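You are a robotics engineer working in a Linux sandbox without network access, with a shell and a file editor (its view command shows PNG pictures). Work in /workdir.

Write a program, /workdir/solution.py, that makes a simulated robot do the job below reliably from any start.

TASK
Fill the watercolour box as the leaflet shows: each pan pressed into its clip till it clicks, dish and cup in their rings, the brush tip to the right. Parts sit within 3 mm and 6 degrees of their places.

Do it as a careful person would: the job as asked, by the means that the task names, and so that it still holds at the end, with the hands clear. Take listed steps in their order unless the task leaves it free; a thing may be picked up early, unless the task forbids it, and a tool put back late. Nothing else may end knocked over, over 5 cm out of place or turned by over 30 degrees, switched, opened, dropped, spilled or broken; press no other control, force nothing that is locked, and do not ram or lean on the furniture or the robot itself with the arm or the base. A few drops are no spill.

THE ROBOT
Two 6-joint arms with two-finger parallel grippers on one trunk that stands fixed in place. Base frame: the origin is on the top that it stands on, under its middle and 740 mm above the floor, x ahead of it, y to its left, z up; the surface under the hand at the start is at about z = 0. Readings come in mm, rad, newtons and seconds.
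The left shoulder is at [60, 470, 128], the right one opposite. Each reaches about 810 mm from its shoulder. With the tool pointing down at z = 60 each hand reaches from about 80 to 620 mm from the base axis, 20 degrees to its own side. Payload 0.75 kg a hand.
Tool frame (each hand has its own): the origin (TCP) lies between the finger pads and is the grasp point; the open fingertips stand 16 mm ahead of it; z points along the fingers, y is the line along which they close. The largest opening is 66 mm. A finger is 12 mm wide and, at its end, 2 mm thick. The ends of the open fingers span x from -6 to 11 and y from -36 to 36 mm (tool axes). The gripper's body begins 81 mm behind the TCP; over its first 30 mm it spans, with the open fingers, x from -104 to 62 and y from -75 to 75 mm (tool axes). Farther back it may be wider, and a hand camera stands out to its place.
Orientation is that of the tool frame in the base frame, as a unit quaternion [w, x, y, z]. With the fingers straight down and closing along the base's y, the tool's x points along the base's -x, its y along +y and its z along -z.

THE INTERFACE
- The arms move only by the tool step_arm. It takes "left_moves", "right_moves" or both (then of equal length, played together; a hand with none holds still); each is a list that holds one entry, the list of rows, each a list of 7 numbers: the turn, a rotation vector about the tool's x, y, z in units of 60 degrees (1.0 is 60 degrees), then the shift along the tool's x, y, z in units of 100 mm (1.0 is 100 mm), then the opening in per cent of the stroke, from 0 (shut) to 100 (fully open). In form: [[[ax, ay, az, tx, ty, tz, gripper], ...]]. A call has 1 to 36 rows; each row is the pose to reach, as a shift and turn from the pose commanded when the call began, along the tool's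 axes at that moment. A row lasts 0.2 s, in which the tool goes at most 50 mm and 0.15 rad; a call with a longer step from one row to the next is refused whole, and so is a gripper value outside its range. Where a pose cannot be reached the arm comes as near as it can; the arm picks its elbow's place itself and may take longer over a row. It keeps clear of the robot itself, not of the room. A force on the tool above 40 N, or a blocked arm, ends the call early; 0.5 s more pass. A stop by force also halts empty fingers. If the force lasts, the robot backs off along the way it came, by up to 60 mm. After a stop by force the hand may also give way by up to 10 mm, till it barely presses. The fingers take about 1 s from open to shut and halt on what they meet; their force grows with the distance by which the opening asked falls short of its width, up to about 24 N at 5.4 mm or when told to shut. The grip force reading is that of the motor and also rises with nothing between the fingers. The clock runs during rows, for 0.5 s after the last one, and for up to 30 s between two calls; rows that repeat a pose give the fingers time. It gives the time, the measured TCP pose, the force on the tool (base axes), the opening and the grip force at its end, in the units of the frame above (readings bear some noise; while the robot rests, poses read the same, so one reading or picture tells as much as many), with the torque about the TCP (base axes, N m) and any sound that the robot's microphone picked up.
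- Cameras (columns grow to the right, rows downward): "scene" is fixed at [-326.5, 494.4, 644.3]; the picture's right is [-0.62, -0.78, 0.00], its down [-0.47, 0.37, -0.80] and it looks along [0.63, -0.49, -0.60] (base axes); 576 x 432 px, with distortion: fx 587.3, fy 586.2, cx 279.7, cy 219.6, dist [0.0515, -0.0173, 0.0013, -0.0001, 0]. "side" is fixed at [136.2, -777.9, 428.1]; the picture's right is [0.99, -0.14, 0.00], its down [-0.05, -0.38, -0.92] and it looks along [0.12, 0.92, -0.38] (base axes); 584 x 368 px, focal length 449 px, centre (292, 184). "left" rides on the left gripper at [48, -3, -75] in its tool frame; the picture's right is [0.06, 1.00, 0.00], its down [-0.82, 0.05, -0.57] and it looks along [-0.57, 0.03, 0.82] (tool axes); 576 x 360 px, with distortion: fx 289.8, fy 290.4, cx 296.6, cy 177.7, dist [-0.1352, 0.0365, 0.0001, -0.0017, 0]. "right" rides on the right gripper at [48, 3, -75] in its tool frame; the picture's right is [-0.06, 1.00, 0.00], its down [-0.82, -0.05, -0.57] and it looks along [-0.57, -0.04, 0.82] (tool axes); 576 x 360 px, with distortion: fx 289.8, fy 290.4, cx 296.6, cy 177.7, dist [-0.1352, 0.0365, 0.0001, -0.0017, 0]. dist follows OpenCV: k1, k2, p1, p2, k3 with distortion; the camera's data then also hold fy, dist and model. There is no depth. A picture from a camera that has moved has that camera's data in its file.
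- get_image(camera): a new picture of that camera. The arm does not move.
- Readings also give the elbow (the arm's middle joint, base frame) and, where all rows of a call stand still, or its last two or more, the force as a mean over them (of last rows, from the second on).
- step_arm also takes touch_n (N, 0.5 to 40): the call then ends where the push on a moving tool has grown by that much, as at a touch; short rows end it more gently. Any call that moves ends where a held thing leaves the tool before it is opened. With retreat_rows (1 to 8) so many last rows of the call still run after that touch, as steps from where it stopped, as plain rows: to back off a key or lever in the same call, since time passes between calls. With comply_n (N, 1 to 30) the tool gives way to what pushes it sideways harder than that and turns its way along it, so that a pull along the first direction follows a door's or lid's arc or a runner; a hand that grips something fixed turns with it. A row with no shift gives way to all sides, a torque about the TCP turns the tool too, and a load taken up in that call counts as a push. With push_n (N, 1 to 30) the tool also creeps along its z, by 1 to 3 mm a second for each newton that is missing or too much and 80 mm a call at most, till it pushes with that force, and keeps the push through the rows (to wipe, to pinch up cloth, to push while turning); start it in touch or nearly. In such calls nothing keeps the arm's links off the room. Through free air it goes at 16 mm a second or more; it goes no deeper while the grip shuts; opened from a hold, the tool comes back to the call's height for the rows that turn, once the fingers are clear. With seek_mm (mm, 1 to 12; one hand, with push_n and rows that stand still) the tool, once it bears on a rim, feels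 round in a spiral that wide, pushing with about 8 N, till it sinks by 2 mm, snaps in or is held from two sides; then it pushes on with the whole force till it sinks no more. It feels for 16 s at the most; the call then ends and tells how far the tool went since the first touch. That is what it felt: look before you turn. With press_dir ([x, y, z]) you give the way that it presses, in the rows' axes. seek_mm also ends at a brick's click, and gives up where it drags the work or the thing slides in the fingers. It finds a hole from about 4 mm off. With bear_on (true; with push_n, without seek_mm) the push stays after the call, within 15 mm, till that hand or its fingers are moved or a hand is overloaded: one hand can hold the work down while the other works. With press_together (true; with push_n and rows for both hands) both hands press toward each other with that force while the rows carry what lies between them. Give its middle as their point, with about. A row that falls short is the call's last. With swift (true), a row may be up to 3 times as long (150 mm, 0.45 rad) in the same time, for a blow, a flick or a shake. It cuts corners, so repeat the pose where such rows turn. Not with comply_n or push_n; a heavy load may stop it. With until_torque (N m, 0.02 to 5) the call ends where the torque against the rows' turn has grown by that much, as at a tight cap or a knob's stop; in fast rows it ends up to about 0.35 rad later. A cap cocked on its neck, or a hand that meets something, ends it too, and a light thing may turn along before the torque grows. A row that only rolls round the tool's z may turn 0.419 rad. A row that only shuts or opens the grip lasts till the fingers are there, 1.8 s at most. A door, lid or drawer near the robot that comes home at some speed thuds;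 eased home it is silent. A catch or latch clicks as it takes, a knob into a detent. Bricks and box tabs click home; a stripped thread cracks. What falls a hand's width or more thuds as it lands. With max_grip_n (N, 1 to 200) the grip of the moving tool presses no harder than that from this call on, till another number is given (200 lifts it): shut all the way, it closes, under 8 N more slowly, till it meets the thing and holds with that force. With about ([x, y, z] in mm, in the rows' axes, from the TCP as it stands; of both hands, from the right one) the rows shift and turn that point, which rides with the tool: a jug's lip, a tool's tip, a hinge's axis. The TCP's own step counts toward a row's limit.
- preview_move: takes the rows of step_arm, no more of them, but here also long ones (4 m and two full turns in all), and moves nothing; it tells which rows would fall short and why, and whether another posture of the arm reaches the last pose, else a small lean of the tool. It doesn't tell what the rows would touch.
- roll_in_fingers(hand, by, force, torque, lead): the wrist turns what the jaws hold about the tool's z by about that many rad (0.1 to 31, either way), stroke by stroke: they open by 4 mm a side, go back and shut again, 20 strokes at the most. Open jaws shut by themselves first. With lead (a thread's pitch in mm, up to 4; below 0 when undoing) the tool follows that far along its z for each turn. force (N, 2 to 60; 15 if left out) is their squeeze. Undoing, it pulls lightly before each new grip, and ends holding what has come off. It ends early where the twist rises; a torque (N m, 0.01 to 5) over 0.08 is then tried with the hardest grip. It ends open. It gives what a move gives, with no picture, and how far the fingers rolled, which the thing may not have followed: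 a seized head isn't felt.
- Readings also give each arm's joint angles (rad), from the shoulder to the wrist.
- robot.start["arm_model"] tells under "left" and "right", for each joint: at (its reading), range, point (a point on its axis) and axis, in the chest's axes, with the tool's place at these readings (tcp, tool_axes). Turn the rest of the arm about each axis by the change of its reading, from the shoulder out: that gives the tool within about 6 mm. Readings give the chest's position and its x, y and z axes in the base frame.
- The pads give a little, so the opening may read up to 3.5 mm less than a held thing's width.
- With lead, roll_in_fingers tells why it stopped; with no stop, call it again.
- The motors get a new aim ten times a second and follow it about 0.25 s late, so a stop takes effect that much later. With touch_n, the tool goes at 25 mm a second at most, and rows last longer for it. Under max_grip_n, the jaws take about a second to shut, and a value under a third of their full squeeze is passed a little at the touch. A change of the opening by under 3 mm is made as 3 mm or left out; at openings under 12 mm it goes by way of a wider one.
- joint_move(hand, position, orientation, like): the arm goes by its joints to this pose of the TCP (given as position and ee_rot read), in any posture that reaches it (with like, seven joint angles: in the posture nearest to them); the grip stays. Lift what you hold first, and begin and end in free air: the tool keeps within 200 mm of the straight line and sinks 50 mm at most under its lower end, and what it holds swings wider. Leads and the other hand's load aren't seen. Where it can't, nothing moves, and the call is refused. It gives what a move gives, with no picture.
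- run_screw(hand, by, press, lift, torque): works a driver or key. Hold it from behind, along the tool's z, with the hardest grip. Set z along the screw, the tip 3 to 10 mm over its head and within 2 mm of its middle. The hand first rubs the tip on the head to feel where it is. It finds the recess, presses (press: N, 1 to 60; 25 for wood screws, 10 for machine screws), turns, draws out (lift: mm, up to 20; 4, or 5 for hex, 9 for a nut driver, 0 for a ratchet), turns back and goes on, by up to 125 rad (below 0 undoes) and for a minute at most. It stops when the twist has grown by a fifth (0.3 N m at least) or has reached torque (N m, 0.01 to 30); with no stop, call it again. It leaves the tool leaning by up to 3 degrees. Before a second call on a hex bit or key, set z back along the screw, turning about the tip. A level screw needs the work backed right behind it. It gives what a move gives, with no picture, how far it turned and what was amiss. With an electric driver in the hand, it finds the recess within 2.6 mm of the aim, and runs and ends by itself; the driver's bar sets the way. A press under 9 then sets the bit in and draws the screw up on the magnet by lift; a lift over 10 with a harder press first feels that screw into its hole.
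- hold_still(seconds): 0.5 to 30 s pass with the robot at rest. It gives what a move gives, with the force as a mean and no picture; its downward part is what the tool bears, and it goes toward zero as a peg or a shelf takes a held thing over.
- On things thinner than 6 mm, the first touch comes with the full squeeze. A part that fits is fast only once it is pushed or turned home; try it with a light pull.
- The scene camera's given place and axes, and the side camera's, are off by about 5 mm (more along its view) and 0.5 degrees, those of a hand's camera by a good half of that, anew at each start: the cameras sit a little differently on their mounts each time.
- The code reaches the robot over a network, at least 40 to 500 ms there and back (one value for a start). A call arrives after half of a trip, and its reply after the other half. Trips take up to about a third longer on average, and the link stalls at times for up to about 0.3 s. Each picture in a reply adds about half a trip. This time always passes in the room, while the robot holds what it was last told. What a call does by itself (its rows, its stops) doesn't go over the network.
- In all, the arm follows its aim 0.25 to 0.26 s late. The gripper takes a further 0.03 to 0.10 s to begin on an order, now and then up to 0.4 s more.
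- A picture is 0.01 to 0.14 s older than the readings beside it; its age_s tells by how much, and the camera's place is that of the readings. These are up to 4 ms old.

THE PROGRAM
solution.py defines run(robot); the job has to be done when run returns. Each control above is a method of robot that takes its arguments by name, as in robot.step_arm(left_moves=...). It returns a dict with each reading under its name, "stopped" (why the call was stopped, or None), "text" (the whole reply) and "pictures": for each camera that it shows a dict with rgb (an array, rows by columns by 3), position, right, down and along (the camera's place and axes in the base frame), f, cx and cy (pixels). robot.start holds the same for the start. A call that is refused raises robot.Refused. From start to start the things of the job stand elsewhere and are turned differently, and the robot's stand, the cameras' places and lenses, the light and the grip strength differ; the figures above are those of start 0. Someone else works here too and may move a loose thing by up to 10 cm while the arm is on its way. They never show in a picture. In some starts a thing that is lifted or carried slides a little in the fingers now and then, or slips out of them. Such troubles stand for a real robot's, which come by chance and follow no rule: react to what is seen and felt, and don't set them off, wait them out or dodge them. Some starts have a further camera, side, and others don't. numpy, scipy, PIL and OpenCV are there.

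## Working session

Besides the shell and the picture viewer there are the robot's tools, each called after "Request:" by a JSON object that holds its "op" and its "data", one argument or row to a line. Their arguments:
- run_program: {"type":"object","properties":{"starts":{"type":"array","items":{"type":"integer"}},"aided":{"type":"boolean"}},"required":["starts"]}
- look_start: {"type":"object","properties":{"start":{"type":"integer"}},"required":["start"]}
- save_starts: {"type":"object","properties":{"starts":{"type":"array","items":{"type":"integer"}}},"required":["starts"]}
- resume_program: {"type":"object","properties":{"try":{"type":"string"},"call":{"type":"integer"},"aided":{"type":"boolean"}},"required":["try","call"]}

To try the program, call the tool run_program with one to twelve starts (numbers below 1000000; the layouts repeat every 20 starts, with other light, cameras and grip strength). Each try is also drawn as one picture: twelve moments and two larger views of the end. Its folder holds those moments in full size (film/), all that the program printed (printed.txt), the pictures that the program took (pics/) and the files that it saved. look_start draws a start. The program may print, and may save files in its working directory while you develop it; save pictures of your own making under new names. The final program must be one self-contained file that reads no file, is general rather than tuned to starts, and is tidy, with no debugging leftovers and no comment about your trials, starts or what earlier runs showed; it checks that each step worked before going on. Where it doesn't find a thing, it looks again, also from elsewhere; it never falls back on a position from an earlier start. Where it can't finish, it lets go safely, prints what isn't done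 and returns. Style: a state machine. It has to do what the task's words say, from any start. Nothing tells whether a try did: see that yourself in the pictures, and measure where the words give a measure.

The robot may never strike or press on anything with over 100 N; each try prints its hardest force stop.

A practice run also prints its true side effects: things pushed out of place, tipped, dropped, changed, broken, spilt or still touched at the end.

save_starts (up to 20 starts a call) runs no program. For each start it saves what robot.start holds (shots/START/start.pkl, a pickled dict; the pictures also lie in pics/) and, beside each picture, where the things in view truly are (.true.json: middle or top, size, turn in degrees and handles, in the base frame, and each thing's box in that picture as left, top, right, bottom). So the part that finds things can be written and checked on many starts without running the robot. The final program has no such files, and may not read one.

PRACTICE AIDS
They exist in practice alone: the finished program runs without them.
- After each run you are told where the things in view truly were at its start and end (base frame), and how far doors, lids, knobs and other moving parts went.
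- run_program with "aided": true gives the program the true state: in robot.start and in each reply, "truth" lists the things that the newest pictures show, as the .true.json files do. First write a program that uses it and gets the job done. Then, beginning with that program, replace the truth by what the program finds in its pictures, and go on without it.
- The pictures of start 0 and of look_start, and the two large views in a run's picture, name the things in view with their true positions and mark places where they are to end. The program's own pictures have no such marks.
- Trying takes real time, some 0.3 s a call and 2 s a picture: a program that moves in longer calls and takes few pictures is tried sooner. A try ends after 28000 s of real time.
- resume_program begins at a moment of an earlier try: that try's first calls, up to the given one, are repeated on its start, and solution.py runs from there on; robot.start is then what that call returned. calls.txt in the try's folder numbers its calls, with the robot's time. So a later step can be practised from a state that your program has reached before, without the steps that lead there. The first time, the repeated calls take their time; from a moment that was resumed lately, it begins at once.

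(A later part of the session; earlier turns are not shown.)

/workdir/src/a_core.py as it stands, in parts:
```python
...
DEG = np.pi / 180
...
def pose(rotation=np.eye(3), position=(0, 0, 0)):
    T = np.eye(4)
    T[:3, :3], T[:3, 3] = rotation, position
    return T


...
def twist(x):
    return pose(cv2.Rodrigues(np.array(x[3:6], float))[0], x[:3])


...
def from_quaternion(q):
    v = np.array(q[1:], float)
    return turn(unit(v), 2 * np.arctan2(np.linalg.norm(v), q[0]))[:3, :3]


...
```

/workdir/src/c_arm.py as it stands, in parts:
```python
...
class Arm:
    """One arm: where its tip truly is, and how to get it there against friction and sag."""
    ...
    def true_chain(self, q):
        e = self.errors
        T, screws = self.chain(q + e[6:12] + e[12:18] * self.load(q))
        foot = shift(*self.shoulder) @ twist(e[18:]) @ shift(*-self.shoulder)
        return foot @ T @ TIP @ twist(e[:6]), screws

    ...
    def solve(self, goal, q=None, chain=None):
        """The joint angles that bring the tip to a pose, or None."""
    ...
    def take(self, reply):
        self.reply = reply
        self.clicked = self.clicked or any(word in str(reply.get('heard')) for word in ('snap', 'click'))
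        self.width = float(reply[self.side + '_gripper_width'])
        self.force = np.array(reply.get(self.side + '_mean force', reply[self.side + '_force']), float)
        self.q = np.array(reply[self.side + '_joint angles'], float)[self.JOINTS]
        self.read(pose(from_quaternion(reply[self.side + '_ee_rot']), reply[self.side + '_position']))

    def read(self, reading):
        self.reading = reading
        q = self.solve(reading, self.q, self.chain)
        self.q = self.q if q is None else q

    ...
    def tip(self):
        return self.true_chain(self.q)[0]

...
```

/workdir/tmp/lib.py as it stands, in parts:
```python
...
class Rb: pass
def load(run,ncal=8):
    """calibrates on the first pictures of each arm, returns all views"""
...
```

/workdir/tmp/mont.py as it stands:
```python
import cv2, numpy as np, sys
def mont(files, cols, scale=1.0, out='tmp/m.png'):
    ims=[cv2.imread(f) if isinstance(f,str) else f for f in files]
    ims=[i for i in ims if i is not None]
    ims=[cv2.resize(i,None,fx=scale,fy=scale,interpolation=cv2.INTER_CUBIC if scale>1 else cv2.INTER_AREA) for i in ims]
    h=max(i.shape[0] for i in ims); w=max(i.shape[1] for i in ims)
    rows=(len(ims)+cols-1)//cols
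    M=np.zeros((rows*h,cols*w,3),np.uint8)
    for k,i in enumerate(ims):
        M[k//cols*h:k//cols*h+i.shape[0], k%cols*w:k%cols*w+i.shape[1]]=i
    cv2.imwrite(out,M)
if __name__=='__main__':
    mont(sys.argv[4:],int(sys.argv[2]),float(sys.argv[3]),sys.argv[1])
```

```bash
cd /workdir; grep -v "reach\|saw" runs/012_start0/dbg.txt | cut -c1-190 | (head -75; echo ...; tail -72)
```

```text
[0 t=0] == prepare None
[2 t=2.1] == choose None
[2 t=2.1] == calibrate None
[3 t=4.0] == find_box None
[5 t=7.5]    search [289.16  18.99   5.6    1.35   0.68   0.51] 0.95 737
[5 t=7.5] == choose None
[5 t=7.5] == calibrate None
[7 t=11.4]    cal (np.float64(0.9461626575028637), 826)
[9 t=14.3]    cal (np.float64(0.9442970822281167), 712)
[11 t=18.3]    cal (np.float64(0.9603053435114504), 629)
[14 t=25.7]    cal (np.float64(0.9243542435424354), 501)
[16 t=29.2]    cal (np.float64(0.9530685920577617), 528)
[18 t=32.4]    cal (np.float64(0.8530927835051546), 331)
[20 t=34.5]    cal (np.float64(0.8981670061099797), 441)
[20 t=34.5] == survey None
[28 t=45.6]    board [318.4    3.84   0.     0.     0.     0.  ] leaflet [496.88  53.68   0.     0.     0.     4.  ] box [293.4    7.84   0.     0.     0.    -0.12]
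[28 t=45.6] == choose None
[28 t=45.6] == calibrate None
[31 t=60.4]    cal (np.float64(0.8723653395784543), 745)
[33 t=63.8]    cal (np.float64(0.8075601374570447), 705)
[35 t=66.6]    cal (np.float64(0.8100929614873837), 610)
[37 t=70.7]    cal (np.float64(0.7857142857142857), 506)
[40 t=78.1]    cal (np.float64(0.8720136518771331), 511)
[42 t=81.6]    cal (np.float64(0.8132427843803056), 479)
[44 t=84.9]    cal (np.float64(0.7904761904761904), 332)
[46 t=87.0]    cal (np.float64(0.8558225508317929), 463)
[46 t=87.0] == survey None
[54 t=98.1]    board [318.85   5.94   0.     0.     0.     0.  ] leaflet [496.64  51.9    0.     0.     0.     4.25] box [292.85   7.94   0.     0.     0.    -0.06]
[54 t=98.1] == choose None
[54 t=98.1] == examine yellow
[56 t=113.4] == choose yellow
[56 t=113.4]    plan left [321.69 219.75  17.06  -0.     0.    71.65] pick [-0.32  0.11 -0.94] hold [  -0.86    0.      2.36 -116.41  116.41  -20.53] 45.0 [ 44.    82.    22.1    0.    -0.  
[56 t=113.4] == approach yellow
[58 t=116.7]    tri [321.39 219.81  17.62   0.     0.    71.7 ]
[58 t=116.7]    hover [ 0.48 -0.04 -0.42  0.02  0.   -0.05]
[58 t=116.7] == grip yellow
[63 t=123.2]    grip 29.0 [-0.53  0.54 -0.82]
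[64 t=124.2] == carry yellow
[66 t=127.6]    held [ 0.14  0.08 -0.73 -0.22  1.43 -0.76] 0.9 124
[66 t=127.6]    box [-0.11 -0.47 -0.36  0.06 -0.05 -0.09] 0.87 303
[66 t=127.6] == insert yellow
[69 t=130.2]    held [ 0.32  0.08 -1.17  0.    0.66 -0.48] 1.0 138
[69 t=130.2]    box [-0.06  0.25  0.39 -0.08 -0.01  0.04] 0.73 212
[69 t=130.2]    off [-0.95  0.74  7.12]
[74 t=136.1]    down [-0.42 -0.01  1.01] [-3.38  4.69 10.77]
[74 t=136.1] == press yellow
[75 t=137.5]   text: heard: snap
[75 t=137.5]    press 16 [-0.66  0.32 -0.27] [-4.36  7.4  20.22]
[75 t=137.5] == release yellow
[80 t=141.4]    box [-0.94  0.12 -0.11 -0.07  0.08  0.6 ] 0.86 367
[80 t=141.4]    home yellow [-0.01 -0.24  0.62 -0.17  0.41 -0.43] 1.0 172
[80 t=141.4] == choose yellow
[80 t=141.4]    plan left [252.12 238.39  17.75  -0.    -0.     7.51] pick [-0.04  0.34 -0.94] hold [  -0.86    0.      2.36 -116.41  116.41  -20.53] 45.0 [ 44.    56.    22.1    0.    -0.  
[80 t=141.4] == approach orange
[82 t=144.2]    hover [ 0.68 -0.05 -0.25  0.04  0.   -0.12]
[82 t=144.2] == grip orange
[87 t=149.9]    grip 29.0 [-1.23  0.69  1.52]
[88 t=150.9] == carry orange
[90 t=153.3]    held [ 0.13  0.05 -1.92 -0.29  1.53 -0.26] 0.77 105
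[90 t=153.3]    box [ 0.05 -0.27 -0.19 -0.09  0.09  0.01] 0.82 322
[90 t=153.3] == insert orange
[93 t=156.6]    held [ 0.25  0.14 -2.28 -0.38  0.63 -0.23] 1.0 135
[93 t=156.6]    box [ 0.03 -0.09  0.22 -0.13  0.17  0.02] 0.75 178
[93 t=156.6]    off [-0.08  0.57  8.02]
[95 t=160.1]    down [ 1.27 -0.75  1.51] [ 0.24 -0.52 11.22]
[95 t=160.1] == press orange
[96 t=161.6]   text: heard: snap
[96 t=161.6]    press 16 [ 0.89 -0.34  0.46] [-0.07  1.22 19.11]
[96 t=161.6] == release orange
[101 t=165.5]    box [ 0.23  0.2  -0.09  0.04 -0.16 -0.02] 0.8 327
[101 t=165.5]    home orange [ 0.03 -0.29  0.58 -0.6   0.04  0.01] 1.0 192
[101 t=165.5] == choose orange
[101 t=165.5]    plan left [425.54 189.19  18.11  -0.     0.    92.98] pick [ 0.34  0.02 -0.94] hold [  -0.86    0.      2.36 -116.41  116.41  -20.53] 45.0 [44.  30.  22.1  0.   0.   0. ] Tr
[101 t=165.5] == approach red
[103 t=170.0]    hover [-0.7  -0.59 -0.12 -0.03 -0.    0.08]
...
[267 t=400.5]    grip 29.0 [-0.19  0.29  2.66]
[268 t=401.5] == carry black
[271 t=408.5]    held [-0.35  0.01 -1.56  0.15  0.87 -0.14] 0.95 127
[271 t=408.5]    box [-0.32 -0.2  -0.24  0.11  0.33 -0.09] 0.83 232
[271 t=408.5] == insert black
[274 t=411.4]    held [-0.32  0.08 -1.65  0.23  0.67 -0.12] 0.99 132
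[274 t=411.4]    box [ 0.22 -0.05  0.12 -0.14 -0.09  0.03] 0.83 171
[274 t=411.4]    off [ 0.26 -0.08  9.21]
[276 t=414.9]    down [-0.19 -0.27  0.67] [ 0.25 -0.65  7.67]
[276 t=414.9] == press black
[277 t=416.4]   text: heard: snap
[277 t=416.4]    press 16 [-0.42 -0.13 -0.36] [ 1.79 -4.02 14.65]
[277 t=416.4] == release black
[282 t=420.5]    box [-0.02 -0.14 -0.07  0.1   0.03 -0.  ] 0.84 211
[282 t=420.5]    home black [-0.04  0.53 -0.2   0.57 -0.07 -0.11] 0.92 177
[282 t=420.5] == choose black
[282 t=420.5]    plan right [ 364.09 -178.61   20.09   -0.      0.    125.59] pick [-0.34 -0.03 -0.94] hold [  -0.69    0.      1.89 -116.41  116.41  -20.53] 64.0 [ 42.1  -72.6   24.1    0. 
[284 t=427.7] == approach dish
[286 t=430.7]    hover [ 0.32  0.47 -1.09 -0.08  0.    0.22]
[286 t=430.7] == grip dish
[291 t=436.6]    grip 47.5 [ 0.57  0.17 -0.52]
[292 t=437.6] == carry dish
[294 t=439.6]    held [ 0.54 -0.07 -0.25  0.02  0.41  0.01] 0.91 125
[294 t=439.6]    box [-0.48  1.15  0.45 -0.23  0.16 -0.11] 0.91 83
[294 t=439.6] == insert dish
[297 t=442.2]    held [ 0.83 -0.23  0.29 -0.01  1.94 -0.01] 0.59 83
[297 t=442.2]    box [-0.13 -0.02  0.05 -0.07  0.03  0.01] 0.92 106
[297 t=442.2]    off [-0.92 -0.07  6.17]
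[302 t=448.8]    down [-0.34  0.01 -0.5 ] [ 2.55  3.1  12.83]
[302 t=448.8] == release dish
[307 t=452.8]    box [-0.04  0.06 -0.06 -0.03  0.09  0.01] 0.88 157
[307 t=452.8]    home dish [-0.05 -0.43  0.3  -0.09  0.13 -0.  ] 0.96 154
[307 t=452.8] == choose dish
[307 t=452.8]    plan right [ 393.98 -261.62   28.93   -0.     -0.    177.49] pick [-0.34  0.02 -0.94] hold [  -1.27    0.      3.49 -116.41  116.41  -20.53] 48.0 [-18.   -72.6   33.1    0. 
[307 t=452.8] == approach cup
[309 t=456.8]    hover [ 1.39  1.68  0.3  -0.01  0.    0.04]
[309 t=456.8] == grip cup
[314 t=463.2]    grip 31.7 [-4.46 -2.41  0.49]
[315 t=464.3] == carry cup
[317 t=467.9]    held [ 0.96  0.   -4.24  0.26 -2.12  0.1 ] 0.82 51
[317 t=467.9]    box [ 0.05 -0.32  0.37 -0.09 -0.1   0.07] 0.9 159
[317 t=467.9] == insert cup
[320 t=470.6]    held [-0.07 -0.1  -3.13 -0.1  -0.25 -0.03] 0.95 59
[320 t=470.6]    box [ 0.23  0.03 -0.23  0.02  0.02  0.08] 0.94 113
[320 t=470.6]    off [ 0.73 -0.21  4.93]
[322 t=474.1]    down [-0.11 -0.71 -0.43] [0.63 2.11 9.16]
[322 t=474.1] == release cup
[327 t=478.1]    box [-0.23 -0.12 -0.   -0.02 -0.08 -0.06] 0.87 169
[327 t=478.1]    home cup [ 0.8  -0.52  2.41  0.35 -0.29 -0.01] 0.66 59
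[327 t=478.1] == choose cup
[327 t=478.1] == examine brush
[329 t=481.3] == choose brush
[329 t=481.3]    plan right [ 222.73 -246.72   23.38   -0.      0.     90.15] pick [-0.    0.34 -0.94] hold [  1.13   0.    -3.09 177.28  -0.    31.26] 25.0 [-55.5   19.    27.     0.     0.
[329 t=481.3] == approach brush
[331 t=486.1]    tri [ 222.42 -246.58   23.81   -0.     -0.     89.92]
[331 t=486.1]    hover [ 0.28 -0.31 -0.35 -0.08  0.    0.22]
[331 t=486.1] == grip brush
[336 t=492.2]    grip 8.8 [1.29 1.71 1.47]
[337 t=493.4] == carry brush
[339 t=496.6]    held [-0.88 -0.13 -0.22 -0.08  0.78  0.18] 0.92 91
[339 t=496.6]    box [ 0.05  0.25  0.06 -0.26  0.19 -0.06] 0.98 115
[339 t=496.6] == insert brush
[342 t=499.1]    held [-0.93 -0.12 -0.19 -0.08  0.45  0.16] 0.92 90
[342 t=499.1]    box [ 0.38 -0.   -0.02 -0.04 -0.01 -0.06] 0.86 42
[342 t=499.1]    off [0.14 2.47 9.54]
[347 t=505.1]    down [ 0.32  1.19 -1.1 ] [-0.69 -0.76  7.05]
[347 t=505.1] == release brush
[352 t=508.8]    box [-0.31 -0.01  0.05  0.15  0.02  0.  ] 0.93 133
[352 t=508.8]    home brush [ 0.1  -0.52 -0.48  0.09 -2.54  0.37] 0.89 126
[352 t=508.8] == choose brush
[352 t=508.8] == inspect brush
[352 t=508.8] == finish brush
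```

View /workdir/runs/012_start0/film.png

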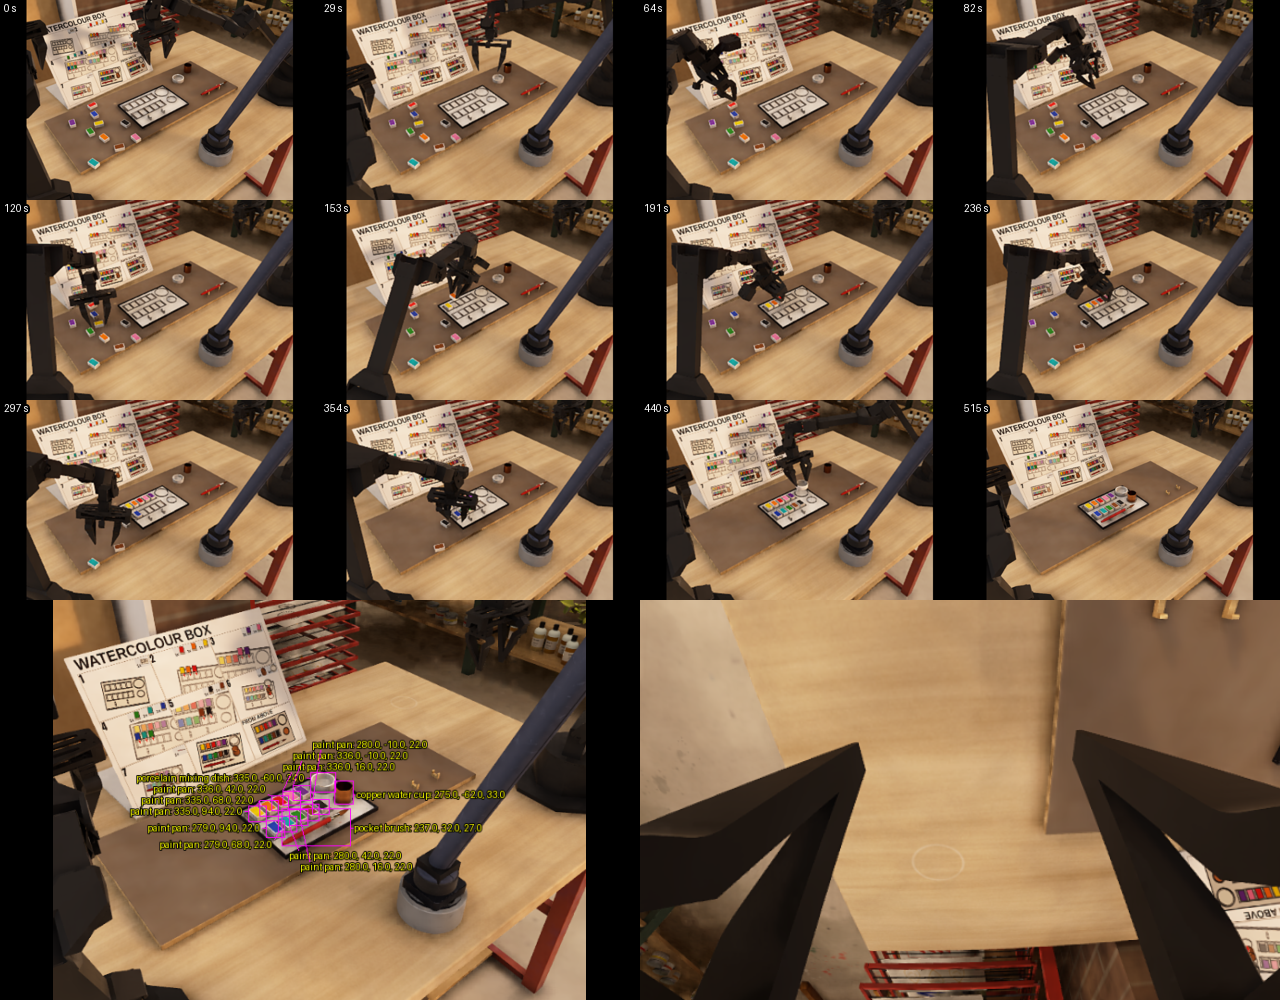

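```bash
cd /workdir && grep -A7 "== grip" runs/012_start0/dbg.txt | grep "reach\|grip \|held" | cut -c1-110 | head -70; grep -c . runs/012_start0/dbg.txt; grep "down\|press \|home\|TROUBLE\|survey" runs/012_start0/dbg.txt | cut -c1-130
```

```text
[58 t=116.7] == grip yellow
[60 t=119.9]    reach [ 3.99 -3.18  3.73]
[61 t=120.9]    reach [ 1.5  -1.57  1.89]
[62 t=121.8]    reach [-0.06 -0.05  0.43]
[63 t=123.2]    grip 29.0 [-0.53  0.54 -0.82]
[66 t=127.6]    held [ 0.14  0.08 -0.73 -0.22  1.43 -0.76] 0.9 124
[82 t=144.2] == grip orange
[84 t=147.2]    reach [-0.48  1.39  2.81]
[85 t=148.0]    reach [-0.4   1.04 -0.51]
[86 t=148.9]    reach [-0.51 -0.34  1.9 ]
[87 t=149.9]    grip 29.0 [-1.23  0.69  1.52]
[90 t=153.3]    held [ 0.13  0.05 -1.92 -0.29  1.53 -0.26] 0.77 105
[103 t=170.0] == grip red
[105 t=173.0]    reach [-0.25  2.07  0.12]
[106 t=173.8]    reach [-0.36  0.43  0.14]
[107 t=175.1]    grip 29.0 [ 2.3  -2.8  -0.96]
[112 t=187.8]    held [ 0.09  0.02 -0.71 -0.18 -0.89  0.06] 0.76 90
[128 t=210.2] == grip pink
[130 t=212.9]    reach [ 0.72 -0.71  1.41]
[131 t=214.2]    grip 29.0 [ 0.91 -0.64  2.34]
[135 t=222.4]    held [-0.63 -0.02 -2.07  0.24  0.71  0.03] 0.96 130
[136 t=224.2]    reach [-0.49  0.21 -2.13]
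[152 t=241.7] == grip violet
[154 t=245.0]    reach [-0.32 -0.27  0.95]
[155 t=246.3]    grip 29.0 [-1.21  0.32  1.35]
[158 t=250.3]    held [ 0.88 -0.03 -1.48 -0.19 -0.5   0.21] 0.76 90
[159 t=252.4]    reach [ 1.52 -0.08  0.48]
[173 t=267.7] == grip blue
[175 t=271.6]    reach [1.05 0.01 1.25]
[176 t=272.9]    grip 29.0 [ 0.12 -0.18  2.58]
[179 t=276.1]    held [ 0.98  0.04 -1.79 -0.02  1.4  -0.25] 0.97 134
[180 t=277.9]    reach [-0.24 -0.02  0.44]
[195 t=298.5] == grip teal
[197 t=301.4]    reach [1.27 0.2  1.78]
[198 t=302.2]    reach [ 0.34  0.85 -1.83]
[199 t=303.0]    reach [ 0.4   0.17 -0.5 ]
[200 t=304.1]    grip 29.0 [-1.55  1.82  0.03]
[204 t=312.1]    held [-0.69  0.05 -0.63 -0.51  0.57  0.16] 0.96 131
[217 t=327.1] == grip green
[219 t=330.2]    reach [ 1.03 -1.34  0.74]
[220 t=331.1]    reach [0.89 0.45 1.56]
[221 t=332.0]    reach [-0.63  0.76 -1.46]
[222 t=333.0]    grip 28.8 [ 2.9  -1.92 -0.44]
[225 t=336.6]    held [-1.09  0.04  2.5  -0.09  0.85 -0.17] 0.89 126
[239 t=358.1] == grip brown
[241 t=361.0]    reach [0.51 0.04 0.46]
[242 t=362.4]    grip 29.0 [-0.27 -1.38  1.45]
[247 t=374.6]    held [ 1.02  0.02 -0.63  0.04  1.71 -0.1 ] 0.9 127
[248 t=376.5]    reach [-1.56  0.85 -1.13]
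[264 t=396.3] == grip black
[266 t=399.2]    reach [ 0.57 -0.01  0.44]
[267 t=400.5]    grip 29.0 [-0.19  0.29  2.66]
[271 t=408.5]    held [-0.35  0.01 -1.56  0.15  0.87 -0.14] 0.95 127
[272 t=410.5]    reach [-0.05  1.66 -1.74]
[286 t=430.7] == grip dish
[288 t=433.2]    reach [1.39 1.71 2.22]
[289 t=434.0]    reach [-0.42  0.81  1.84]
[290 t=434.9]    reach [-0.87  0.67  0.89]
[291 t=436.6]    grip 47.5 [ 0.57  0.17 -0.52]
[294 t=439.6]    held [ 0.54 -0.07 -0.25  0.02  0.41  0.01] 0.91 125
[309 t=456.8] == grip cup
[311 t=460.4]    reach [ 0.38 -0.02  3.24]
[312 t=461.2]    reach [ 0.43  0.44 -1.5 ]
[313 t=462.0]    reach [0.69 0.49 2.14]
[314 t=463.2]    grip 31.7 [-4.46 -2.41  0.49]
[317 t=467.9]    held [ 0.96  0.   -4.24  0.26 -2.12  0.1 ] 0.82 51
[331 t=486.1] == grip brush
[333 t=489.3]    reach [1.96 0.36 1.2 ]
[334 t=490.1]    reach [ 1.24 -1.95 -1.21]
[335 t=490.9]    reach [ 0.44 -0.95 -0.32]
434
[20 t=34.5] == survey None
[46 t=87.0] == survey None
[74 t=136.1]    down [-0.42 -0.01  1.01] [-3.38  4.69 10.77]
[74 t=136.1] == press yellow
[75 t=137.5]    press 16 [-0.66  0.32 -0.27] [-4.36  7.4  20.22]
[80 t=141.4]    home yellow [-0.01 -0.24  0.62 -0.17  0.41 -0.43] 1.0 172
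[95 t=160.1]    down [ 1.27 -0.75  1.51] [ 0.24 -0.52 11.22]
[95 t=160.1] == press orange
[96 t=161.6]    press 16 [ 0.89 -0.34  0.46] [-0.07  1.22 19.11]
[101 t=165.5]    home orange [ 0.03 -0.29  0.58 -0.6   0.04  0.01] 1.0 192
[118 t=195.6]    down [-0.37 -0.06  1.08] [ 2.09 -2.85  8.92]
[118 t=195.6] == press red
[119 t=197.1]    press 16 [-0.61  0.05  0.97] [ 1.35 -3.27 13.76]
[120 t=198.5]    press 22 [-0.41  0.29 -0.37] [ 3.27 -5.57 17.34]
[125 t=202.4]    home red [-0.01  0.48 -0.12  0.68 -0.08 -0.31] 0.96 184
[143 t=231.3]    down [ 0.38 -0.55  1.37] [ 2.06 -3.14  9.07]
[143 t=231.3] == press pink
[144 t=232.8]    press 16 [ 0.13 -0.25  1.37] [ 1.52 -3.21 14.29]
[145 t=234.3]    press 22 [ 0.21 -0.21  0.44] [ 1.75 -3.59 18.63]
[150 t=238.2]    home pink [ 0.04  0.4   0.68  0.67 -0.76 -0.31] 0.98 189
[164 t=257.7]    down [-0.83  0.82  1.09] [-0.45  1.    6.4 ]
[164 t=257.7] == press violet
[165 t=259.1]    press 16 [-0.98  0.92  0.79] [ 0.53 -0.96 14.84]
[166 t=260.6]    press 22 [-0.48  0.57  0.21] [ 3.47 -5.32 19.09]
[171 t=264.7]    home violet [-0.06  0.55  0.58  0.97 -0.29 -0.15] 1.0 192
[183 t=281.4]    down [-0.64 -0.29  0.82] [ 1.4  -1.82  8.62]
[183 t=281.4] == press blue
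[184 t=282.8]    press 16 [-0.87 -0.11  0.54] [ 1.81 -4.11 13.61]
[185 t=284.3]    press 22 [-0.85 -0.02 -0.16] [ 2.83 -5.4  17.7 ]
[186 t=285.7]    press 28 [-0.97  0.21 -0.2 ] [ 2.8  -5.06 21.07]
[187 t=287.1]    press 34 [-1.14  0.47 -0.27] [ 3.75 -7.18 27.19]
[192 t=291.3]    home blue [-0.39  0.49 -0.16  0.83 -0.31 -0.84] 1.0 192
[208 t=317.5]    down [-0.46  0.28  1.21] [ 0.68 -0.83  7.29]
[208 t=317.5] == press teal
[209 t=318.9]    press 16 [-0.55  0.19  1.01] [ 4.05 -7.22 12.46]
[210 t=320.3]    press 22 [-0.36  0.72 -0.01] [ 3.75 -5.41 16.91]
[215 t=324.2]    home teal [-0.18  0.46 -0.04  0.87 -0.24 -0.3 ] 0.97 187
[230 t=342.8]    down [-0.49  0.07  0.96] [-0.23  1.23  7.76]
[230 t=342.8] == press green
[231 t=344.2]    press 16 [-0.23  0.13 -0.78] [ 1.94 -3.   12.56]
[236 t=348.1]    home green [-0.11  0.46  0.17  0.59 -0.03  0.1 ] 0.96 185
[255 t=383.2]    down [-0.16 -0.96  0.71] [ 0.26 -0.83  9.62]
[255 t=383.2] == press brown
[256 t=384.7]    press 16 [-0.06 -0.22 -0.23] [ 1.97 -2.79 16.11]
[261 t=388.6]    home brown [-0.06  0.44  0.23  0.71 -0.65 -0.14] 0.99 190
[276 t=414.9]    down [-0.19 -0.27  0.67] [ 0.25 -0.65  7.67]
[276 t=414.9] == press black
[277 t=416.4]    press 16 [-0.42 -0.13 -0.36] [ 1.79 -4.02 14.65]
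[282 t=420.5]    home black [-0.04  0.53 -0.2   0.57 -0.07 -0.11] 0.92 177
[302 t=448.8]    down [-0.34  0.01 -0.5 ] [ 2.55  3.1  12.83]
[307 t=452.8]    home dish [-0.05 -0.43  0.3  -0.09  0.13 -0.  ] 0.96 154
[322 t=474.1]    down [-0.11 -0.71 -0.43] [0.63 2.11 9.16]
[327 t=478.1]    home cup [ 0.8  -0.52  2.41  0.35 -0.29 -0.01] 0.66 59
[347 t=505.1]    down [ 0.32  1.19 -1.1 ] [-0.69 -0.76  7.05]
[352 t=508.8]    home brush [ 0.1  -0.52 -0.48  0.09 -2.54  0.37] 0.89 126
```

```bash
cd /workdir && export OMP_NUM_THREADS=1 OPENBLAS_NUM_THREADS=1; cat > tmp/j1.py <<'E'
exec(open('tmp/lib.py').read())
def joints(run):
    st,log=pickle.load(open(f'runs/{run}/log.pkl','rb')); r=Rb(); r.start=st
    arms={s:Arm(r,s) for s in('left','right')}; cmd={}; out=[]; qc={}
    for i,(n,kw,rep) in enumerate(log):
        if isinstance(rep,tuple) or n in('get_image','preview_move'): continue
        s=kw['hand'] if n=='joint_move' else 'left' if 'left_moves' in kw else 'right'; a=arms[s]; q0=a.q.copy(); a.take(rep)
        if n=='joint_move': cmd[s]=pose(from_quaternion(kw['orientation']),kw['position']); qc[s]=a.solve(cmd[s],a.q,a.chain); continue
        rows=np.array(kw[s+'_moves'][0]); Q=[]; q=qc[s]
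        for x in rows: T=cmd[s]@twist(np.r_[x[3:6]*100,x[:3]*60*DEG]); q=a.solve(T,q,a.chain); Q.append(q)
        out.append(dict(i=i+1,side=s,c0=qc[s],C=np.array(Q),q0=q0,q=a.q.copy(),load=a.load(a.q),z=a.tip[2,3],grip=rows[-1,6],F=a.force,J=a.true_chain(a.q)[1],tip=a.tip)); cmd[s]=T; qc[s]=q
        if rep['stopped']: cmd[s]=a.reading; qc[s]=a.q
    return out
if __name__=='__main__':
  np.set_printoptions(precision=1,formatter={'float':lambda x:f'{x:7.1f}'})
  for o in joints('012_start0'):
    if 55<o['i']<112 or 308<o['i']<323: print(o['i'],len(o['C']),'z%.0f'%o['z'],'g%.0f'%o['grip'],'dq',(o['q']-o['q0'])[:5]*1e3,'e',(o['q']-o['C'][-1])[:5]*1e3,'ld',(o['load'][1:3]*10))
E
python3 tmp/j1.py
```

```text
57 7 z45 g68 dq [ -213.4   489.2  -490.1   306.7   535.9] e [    0.1     0.7    21.9    -3.6    -8.2] ld [    7.8     4.5]
59 1 z32 g68 dq [   -0.1    28.3     2.1     3.9   -39.4] e [    0.2    -2.8    12.6    -4.5    -2.4] ld [    7.9     4.5]
60 3 z14 g68 dq [   -0.4    25.3    31.4     3.9   -37.9] e [   -1.7    -2.2    11.9    -1.7    -5.9] ld [    7.8     4.2]
61 2 z16 g68 dq [   -0.0     0.7   -10.4    -1.7     3.6] e [   -2.8    14.0    21.4     3.3    -4.6] ld [    7.9     4.3]
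62 1 z18 g68 dq [    0.5     0.5    -7.9    -0.1     2.9] e [   -2.3    20.0    19.1     0.2    -1.6] ld [    7.9     4.3]
63 1 z18 g0 dq [   -0.4    -1.5     1.0     1.0    -2.5] e [   -2.7    18.5    20.1     1.2    -4.2] ld [    7.9     4.3]
64 2 z33 g0 dq [   -0.0   -24.1   -20.1    -1.2    42.4] e [    0.5    26.2    17.7     2.1    -3.5] ld [    7.9     4.5]
65 13 z57 g0 dq [  341.3   302.2  -595.5  -307.2   270.4] e [    1.5     6.4    23.2     0.1    -2.8] ld [   10.0     5.1]
67 3 z30 g0 dq [   -4.2    15.9    58.2    15.7   -79.5] e [    7.7     2.4    11.1    -1.3     1.8] ld [    9.9     5.1]
68 1 z32 g0 dq [   -2.9    -0.4    -9.4    -0.7    -7.8] e [    4.8    27.4    25.8     5.0    -4.8] ld [   10.0     5.1]
70 1 z31 g0 dq [    5.1     8.8    -9.1   -11.4    12.9] e [   -4.7     3.6    22.2     2.0    -0.6] ld [   10.0     5.1]
71 1 z32 g0 dq [    1.1    -1.6    -1.2     1.8     2.1] e [    4.2    29.6    17.2    -2.2     3.6] ld [   10.0     5.1]
72 1 z32 g0 dq [   -0.6     1.1    -2.8     1.1    -1.3] e [    6.6    20.6    10.2     1.9     2.3] ld [   10.0     5.1]
73 5 z26 g0 dq [   -0.5    12.8    -0.5    -1.6    -3.1] e [    4.4     7.4    -5.9     2.2    17.8] ld [   10.0     5.1]
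74 4 z26 g0 dq [   -0.3     2.8    -4.6     0.9     3.9] e [   -0.3    -5.0    -1.1    -7.7    16.5] ld [   10.0     5.1]
75 4 z25 g0 dq [   -0.2     1.6     1.8     0.5    -1.5] e [   -0.2   -21.9    -2.1   -16.6    25.8] ld [   10.0     5.0]
76 1 z25 g0 dq [   -0.1     4.2    -8.9     1.1     8.7] e [   -0.1    19.5     5.8     1.1     8.9] ld [   10.0     5.0]
77 1 z26 g58 dq [    0.4     0.2    -1.8    -0.5    -0.3] e [    0.3    19.7     4.1     0.7     8.6] ld [   10.0     5.0]
78 2 z44 g58 dq [   -0.1   -16.9   -33.0     3.4    47.3] e [    1.4    32.9    19.5     5.0    -6.8] ld [   10.0     5.1]
79 1 z45 g68 dq [   -0.0    -0.8    -1.3    -0.0     2.0] e [    1.4    32.2    18.2     5.0    -4.7] ld [   10.0     5.1]
81 8 z51 g68 dq [  -33.0  -530.9   866.0    17.7  -320.8] e [    2.3    17.9     4.5     2.5    -2.3] ld [    6.7     4.3]
83 1 z34 g68 dq [   -0.1    24.7    32.9    -5.0   -54.0] e [    8.5     0.6     8.6     2.7    -3.4] ld [    6.7     4.1]
84 2 z19 g68 dq [   -2.0    32.4    10.5    -1.4   -43.1] e [    6.4     6.4     4.3     2.4    -5.3] ld [    6.7     4.0]
85 1 z23 g68 dq [    0.3   -10.3     0.9    -0.8     5.5] e [    3.8    24.1     5.3    -0.8    -6.7] ld [    6.7     4.0]
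86 1 z20 g68 dq [   -2.7     7.8     0.5    -0.2    -0.2] e [    2.0    10.0     7.9    -2.4    -6.7] ld [    6.7     4.0]
87 1 z20 g0 dq [   -1.3     0.3     0.3     3.6    -0.7] e [    0.6    10.2     8.2     1.2    -7.4] ld [    6.7     4.0]
88 2 z35 g0 dq [   -0.5   -29.8   -17.6     6.4    42.9] e [    0.6    27.4    18.9     0.6   -10.9] ld [    6.7     4.2]
89 8 z58 g0 dq [   64.0   572.5 -1062.5   -20.0   464.2] e [   -1.5     7.5    24.7     2.4    -8.8] ld [   10.4     5.2]
91 3 z32 g0 dq [   -7.4    13.3    56.4    16.7   -87.2] e [    3.9    12.2    -0.4    -3.5     0.2] ld [   10.4     5.2]
92 1 z32 g0 dq [   -0.4     0.4     1.3     1.5    10.4] e [   -6.3    39.1    -2.9     1.4     6.3] ld [   10.4     5.2]
94 6 z25 g0 dq [    2.0    17.7    -9.5    -4.7    -4.0] e [   -5.0     7.3     7.2     2.3     7.3] ld [   10.4     5.2]
95 4 z25 g0 dq [   -0.1     0.8    -0.9    -0.0     0.1] e [   -0.1    -2.4     0.2    -8.2     9.0] ld [   10.4     5.2]
96 4 z24 g0 dq [   -1.1     2.1     0.0     3.2     1.2] e [   -1.1   -17.6    -6.5   -12.7    24.3] ld [   10.4     5.2]
97 1 z24 g0 dq [    0.8     0.6    -0.7    -2.0     0.9] e [    0.8    20.2    12.7    -2.0    -2.3] ld [   10.4     5.2]
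98 1 z24 g58 dq [   -0.4     0.3    -1.0     1.4     4.3] e [    0.4    20.5    11.7    -0.7     2.0] ld [   10.4     5.2]
99 2 z44 g58 dq [    0.0   -12.5   -42.7    -1.0    56.2] e [    2.2    37.0    14.5     2.2    -2.8] ld [   10.4     5.2]
100 1 z46 g68 dq [   -0.3    -1.1    -5.4     0.1     6.6] e [    1.8    36.0     9.1     2.3     3.7] ld [   10.4     5.2]
102 16 z54 g68 dq [ -261.7  -519.3   877.7  -184.8  -880.3] e [    4.6    20.4     4.7     1.4    -2.0] ld [    8.8     5.8]
104 2 z37 g68 dq [   -1.4    24.3    26.4   -14.0   -43.2] e [    8.5     6.8    -0.8     6.0     4.2] ld [    8.7     5.7]
105 3 z22 g68 dq [   -0.3    26.8    15.1   -14.7   -37.1] e [    8.1     9.3    -3.8     7.2     5.9] ld [    8.7     5.5]
106 1 z22 g68 dq [    0.1    -1.9     4.5    -9.4    -0.5] e [    8.2    34.3    -1.4    -1.3     6.4] ld [    8.7     5.5]
107 1 z23 g0 dq [   -1.8    -2.7     1.2     3.2    -2.0] e [    6.5    31.6    -0.2     1.9     4.4] ld [    8.7     5.5]
108 2 z40 g0 dq [   -1.1   -29.4   -23.4    26.0    46.4] e [   -0.1    30.5    14.2     5.7    -1.4] ld [    8.7     5.7]
109 20 z51 g0 dq [  311.6  -160.0   157.6   171.0    46.9] e [    6.1     5.0    21.1    -3.9    -2.7] ld [    7.7     5.6]
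110 20 z51 g0 dq [  -48.9   143.8  -200.6   381.2   -54.8] e [    6.2     8.9    13.7    -1.8     2.6] ld [    8.9     6.0]
111 5 z53 g0 dq [ -127.6   112.8  -181.8    62.8    81.6] e [    0.8    13.3    13.7    -3.6    -0.8] ld [    9.7     6.1]
310 1 z42 g73 dq [   -0.2    17.7    33.9    10.3   -45.7] e [   -5.0    13.7    -3.6     1.5    -5.2] ld [    8.5     4.8]
311 2 z29 g73 dq [    1.5    16.9    19.3    -2.8   -31.7] e [   -3.6    10.5    -2.4     3.0    -1.6] ld [    8.5     4.7]
312 1 z34 g73 dq [   -0.7   -11.1     0.0    -0.9     6.4] e [   -0.3    31.9     8.9     0.6     2.5] ld [    8.5     4.7]
313 1 z30 g73 dq [    0.1     8.1     1.0     0.3    -4.2] e [   -2.0     7.5    10.1    -0.2     0.0] ld [    8.5     4.7]
314 1 z30 g0 dq [    0.6     1.6    -0.5    -1.1     1.6] e [   -1.4     9.1     9.6    -1.3     1.6] ld [    8.5     4.7]
315 2 z46 g0 dq [    0.6   -27.2   -15.3    -2.4    33.1] e [    0.6    31.1    21.2    -0.5   -10.7] ld [    8.5     4.8]
316 13 z64 g0 dq [  490.0   110.1  -250.8   113.1    46.6] e [    2.2    20.1    17.5    -2.7    -5.0] ld [    9.5     5.3]
318 3 z38 g0 dq [  -13.0    52.1    10.3    28.3   -35.5] e [    6.7    14.8    -0.9    -4.6    -5.0] ld [    9.6     5.1]
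319 1 z41 g0 dq [   -2.1    -5.7    -1.3     0.8     1.9] e [    2.4    40.9    13.6    -3.9    -8.1] ld [    9.6     5.2]
321 6 z36 g0 dq [   10.5    -6.4    23.5   -21.1   -31.8] e [   -8.1    37.2    -2.3     5.7     3.3] ld [    9.6     5.2]
322 4 z35 g0 dq [    0.9    -1.1     2.1    -1.3    -2.5] e [    0.9    -1.3    -4.7    10.4     4.3] ld [    9.6     5.2]
```

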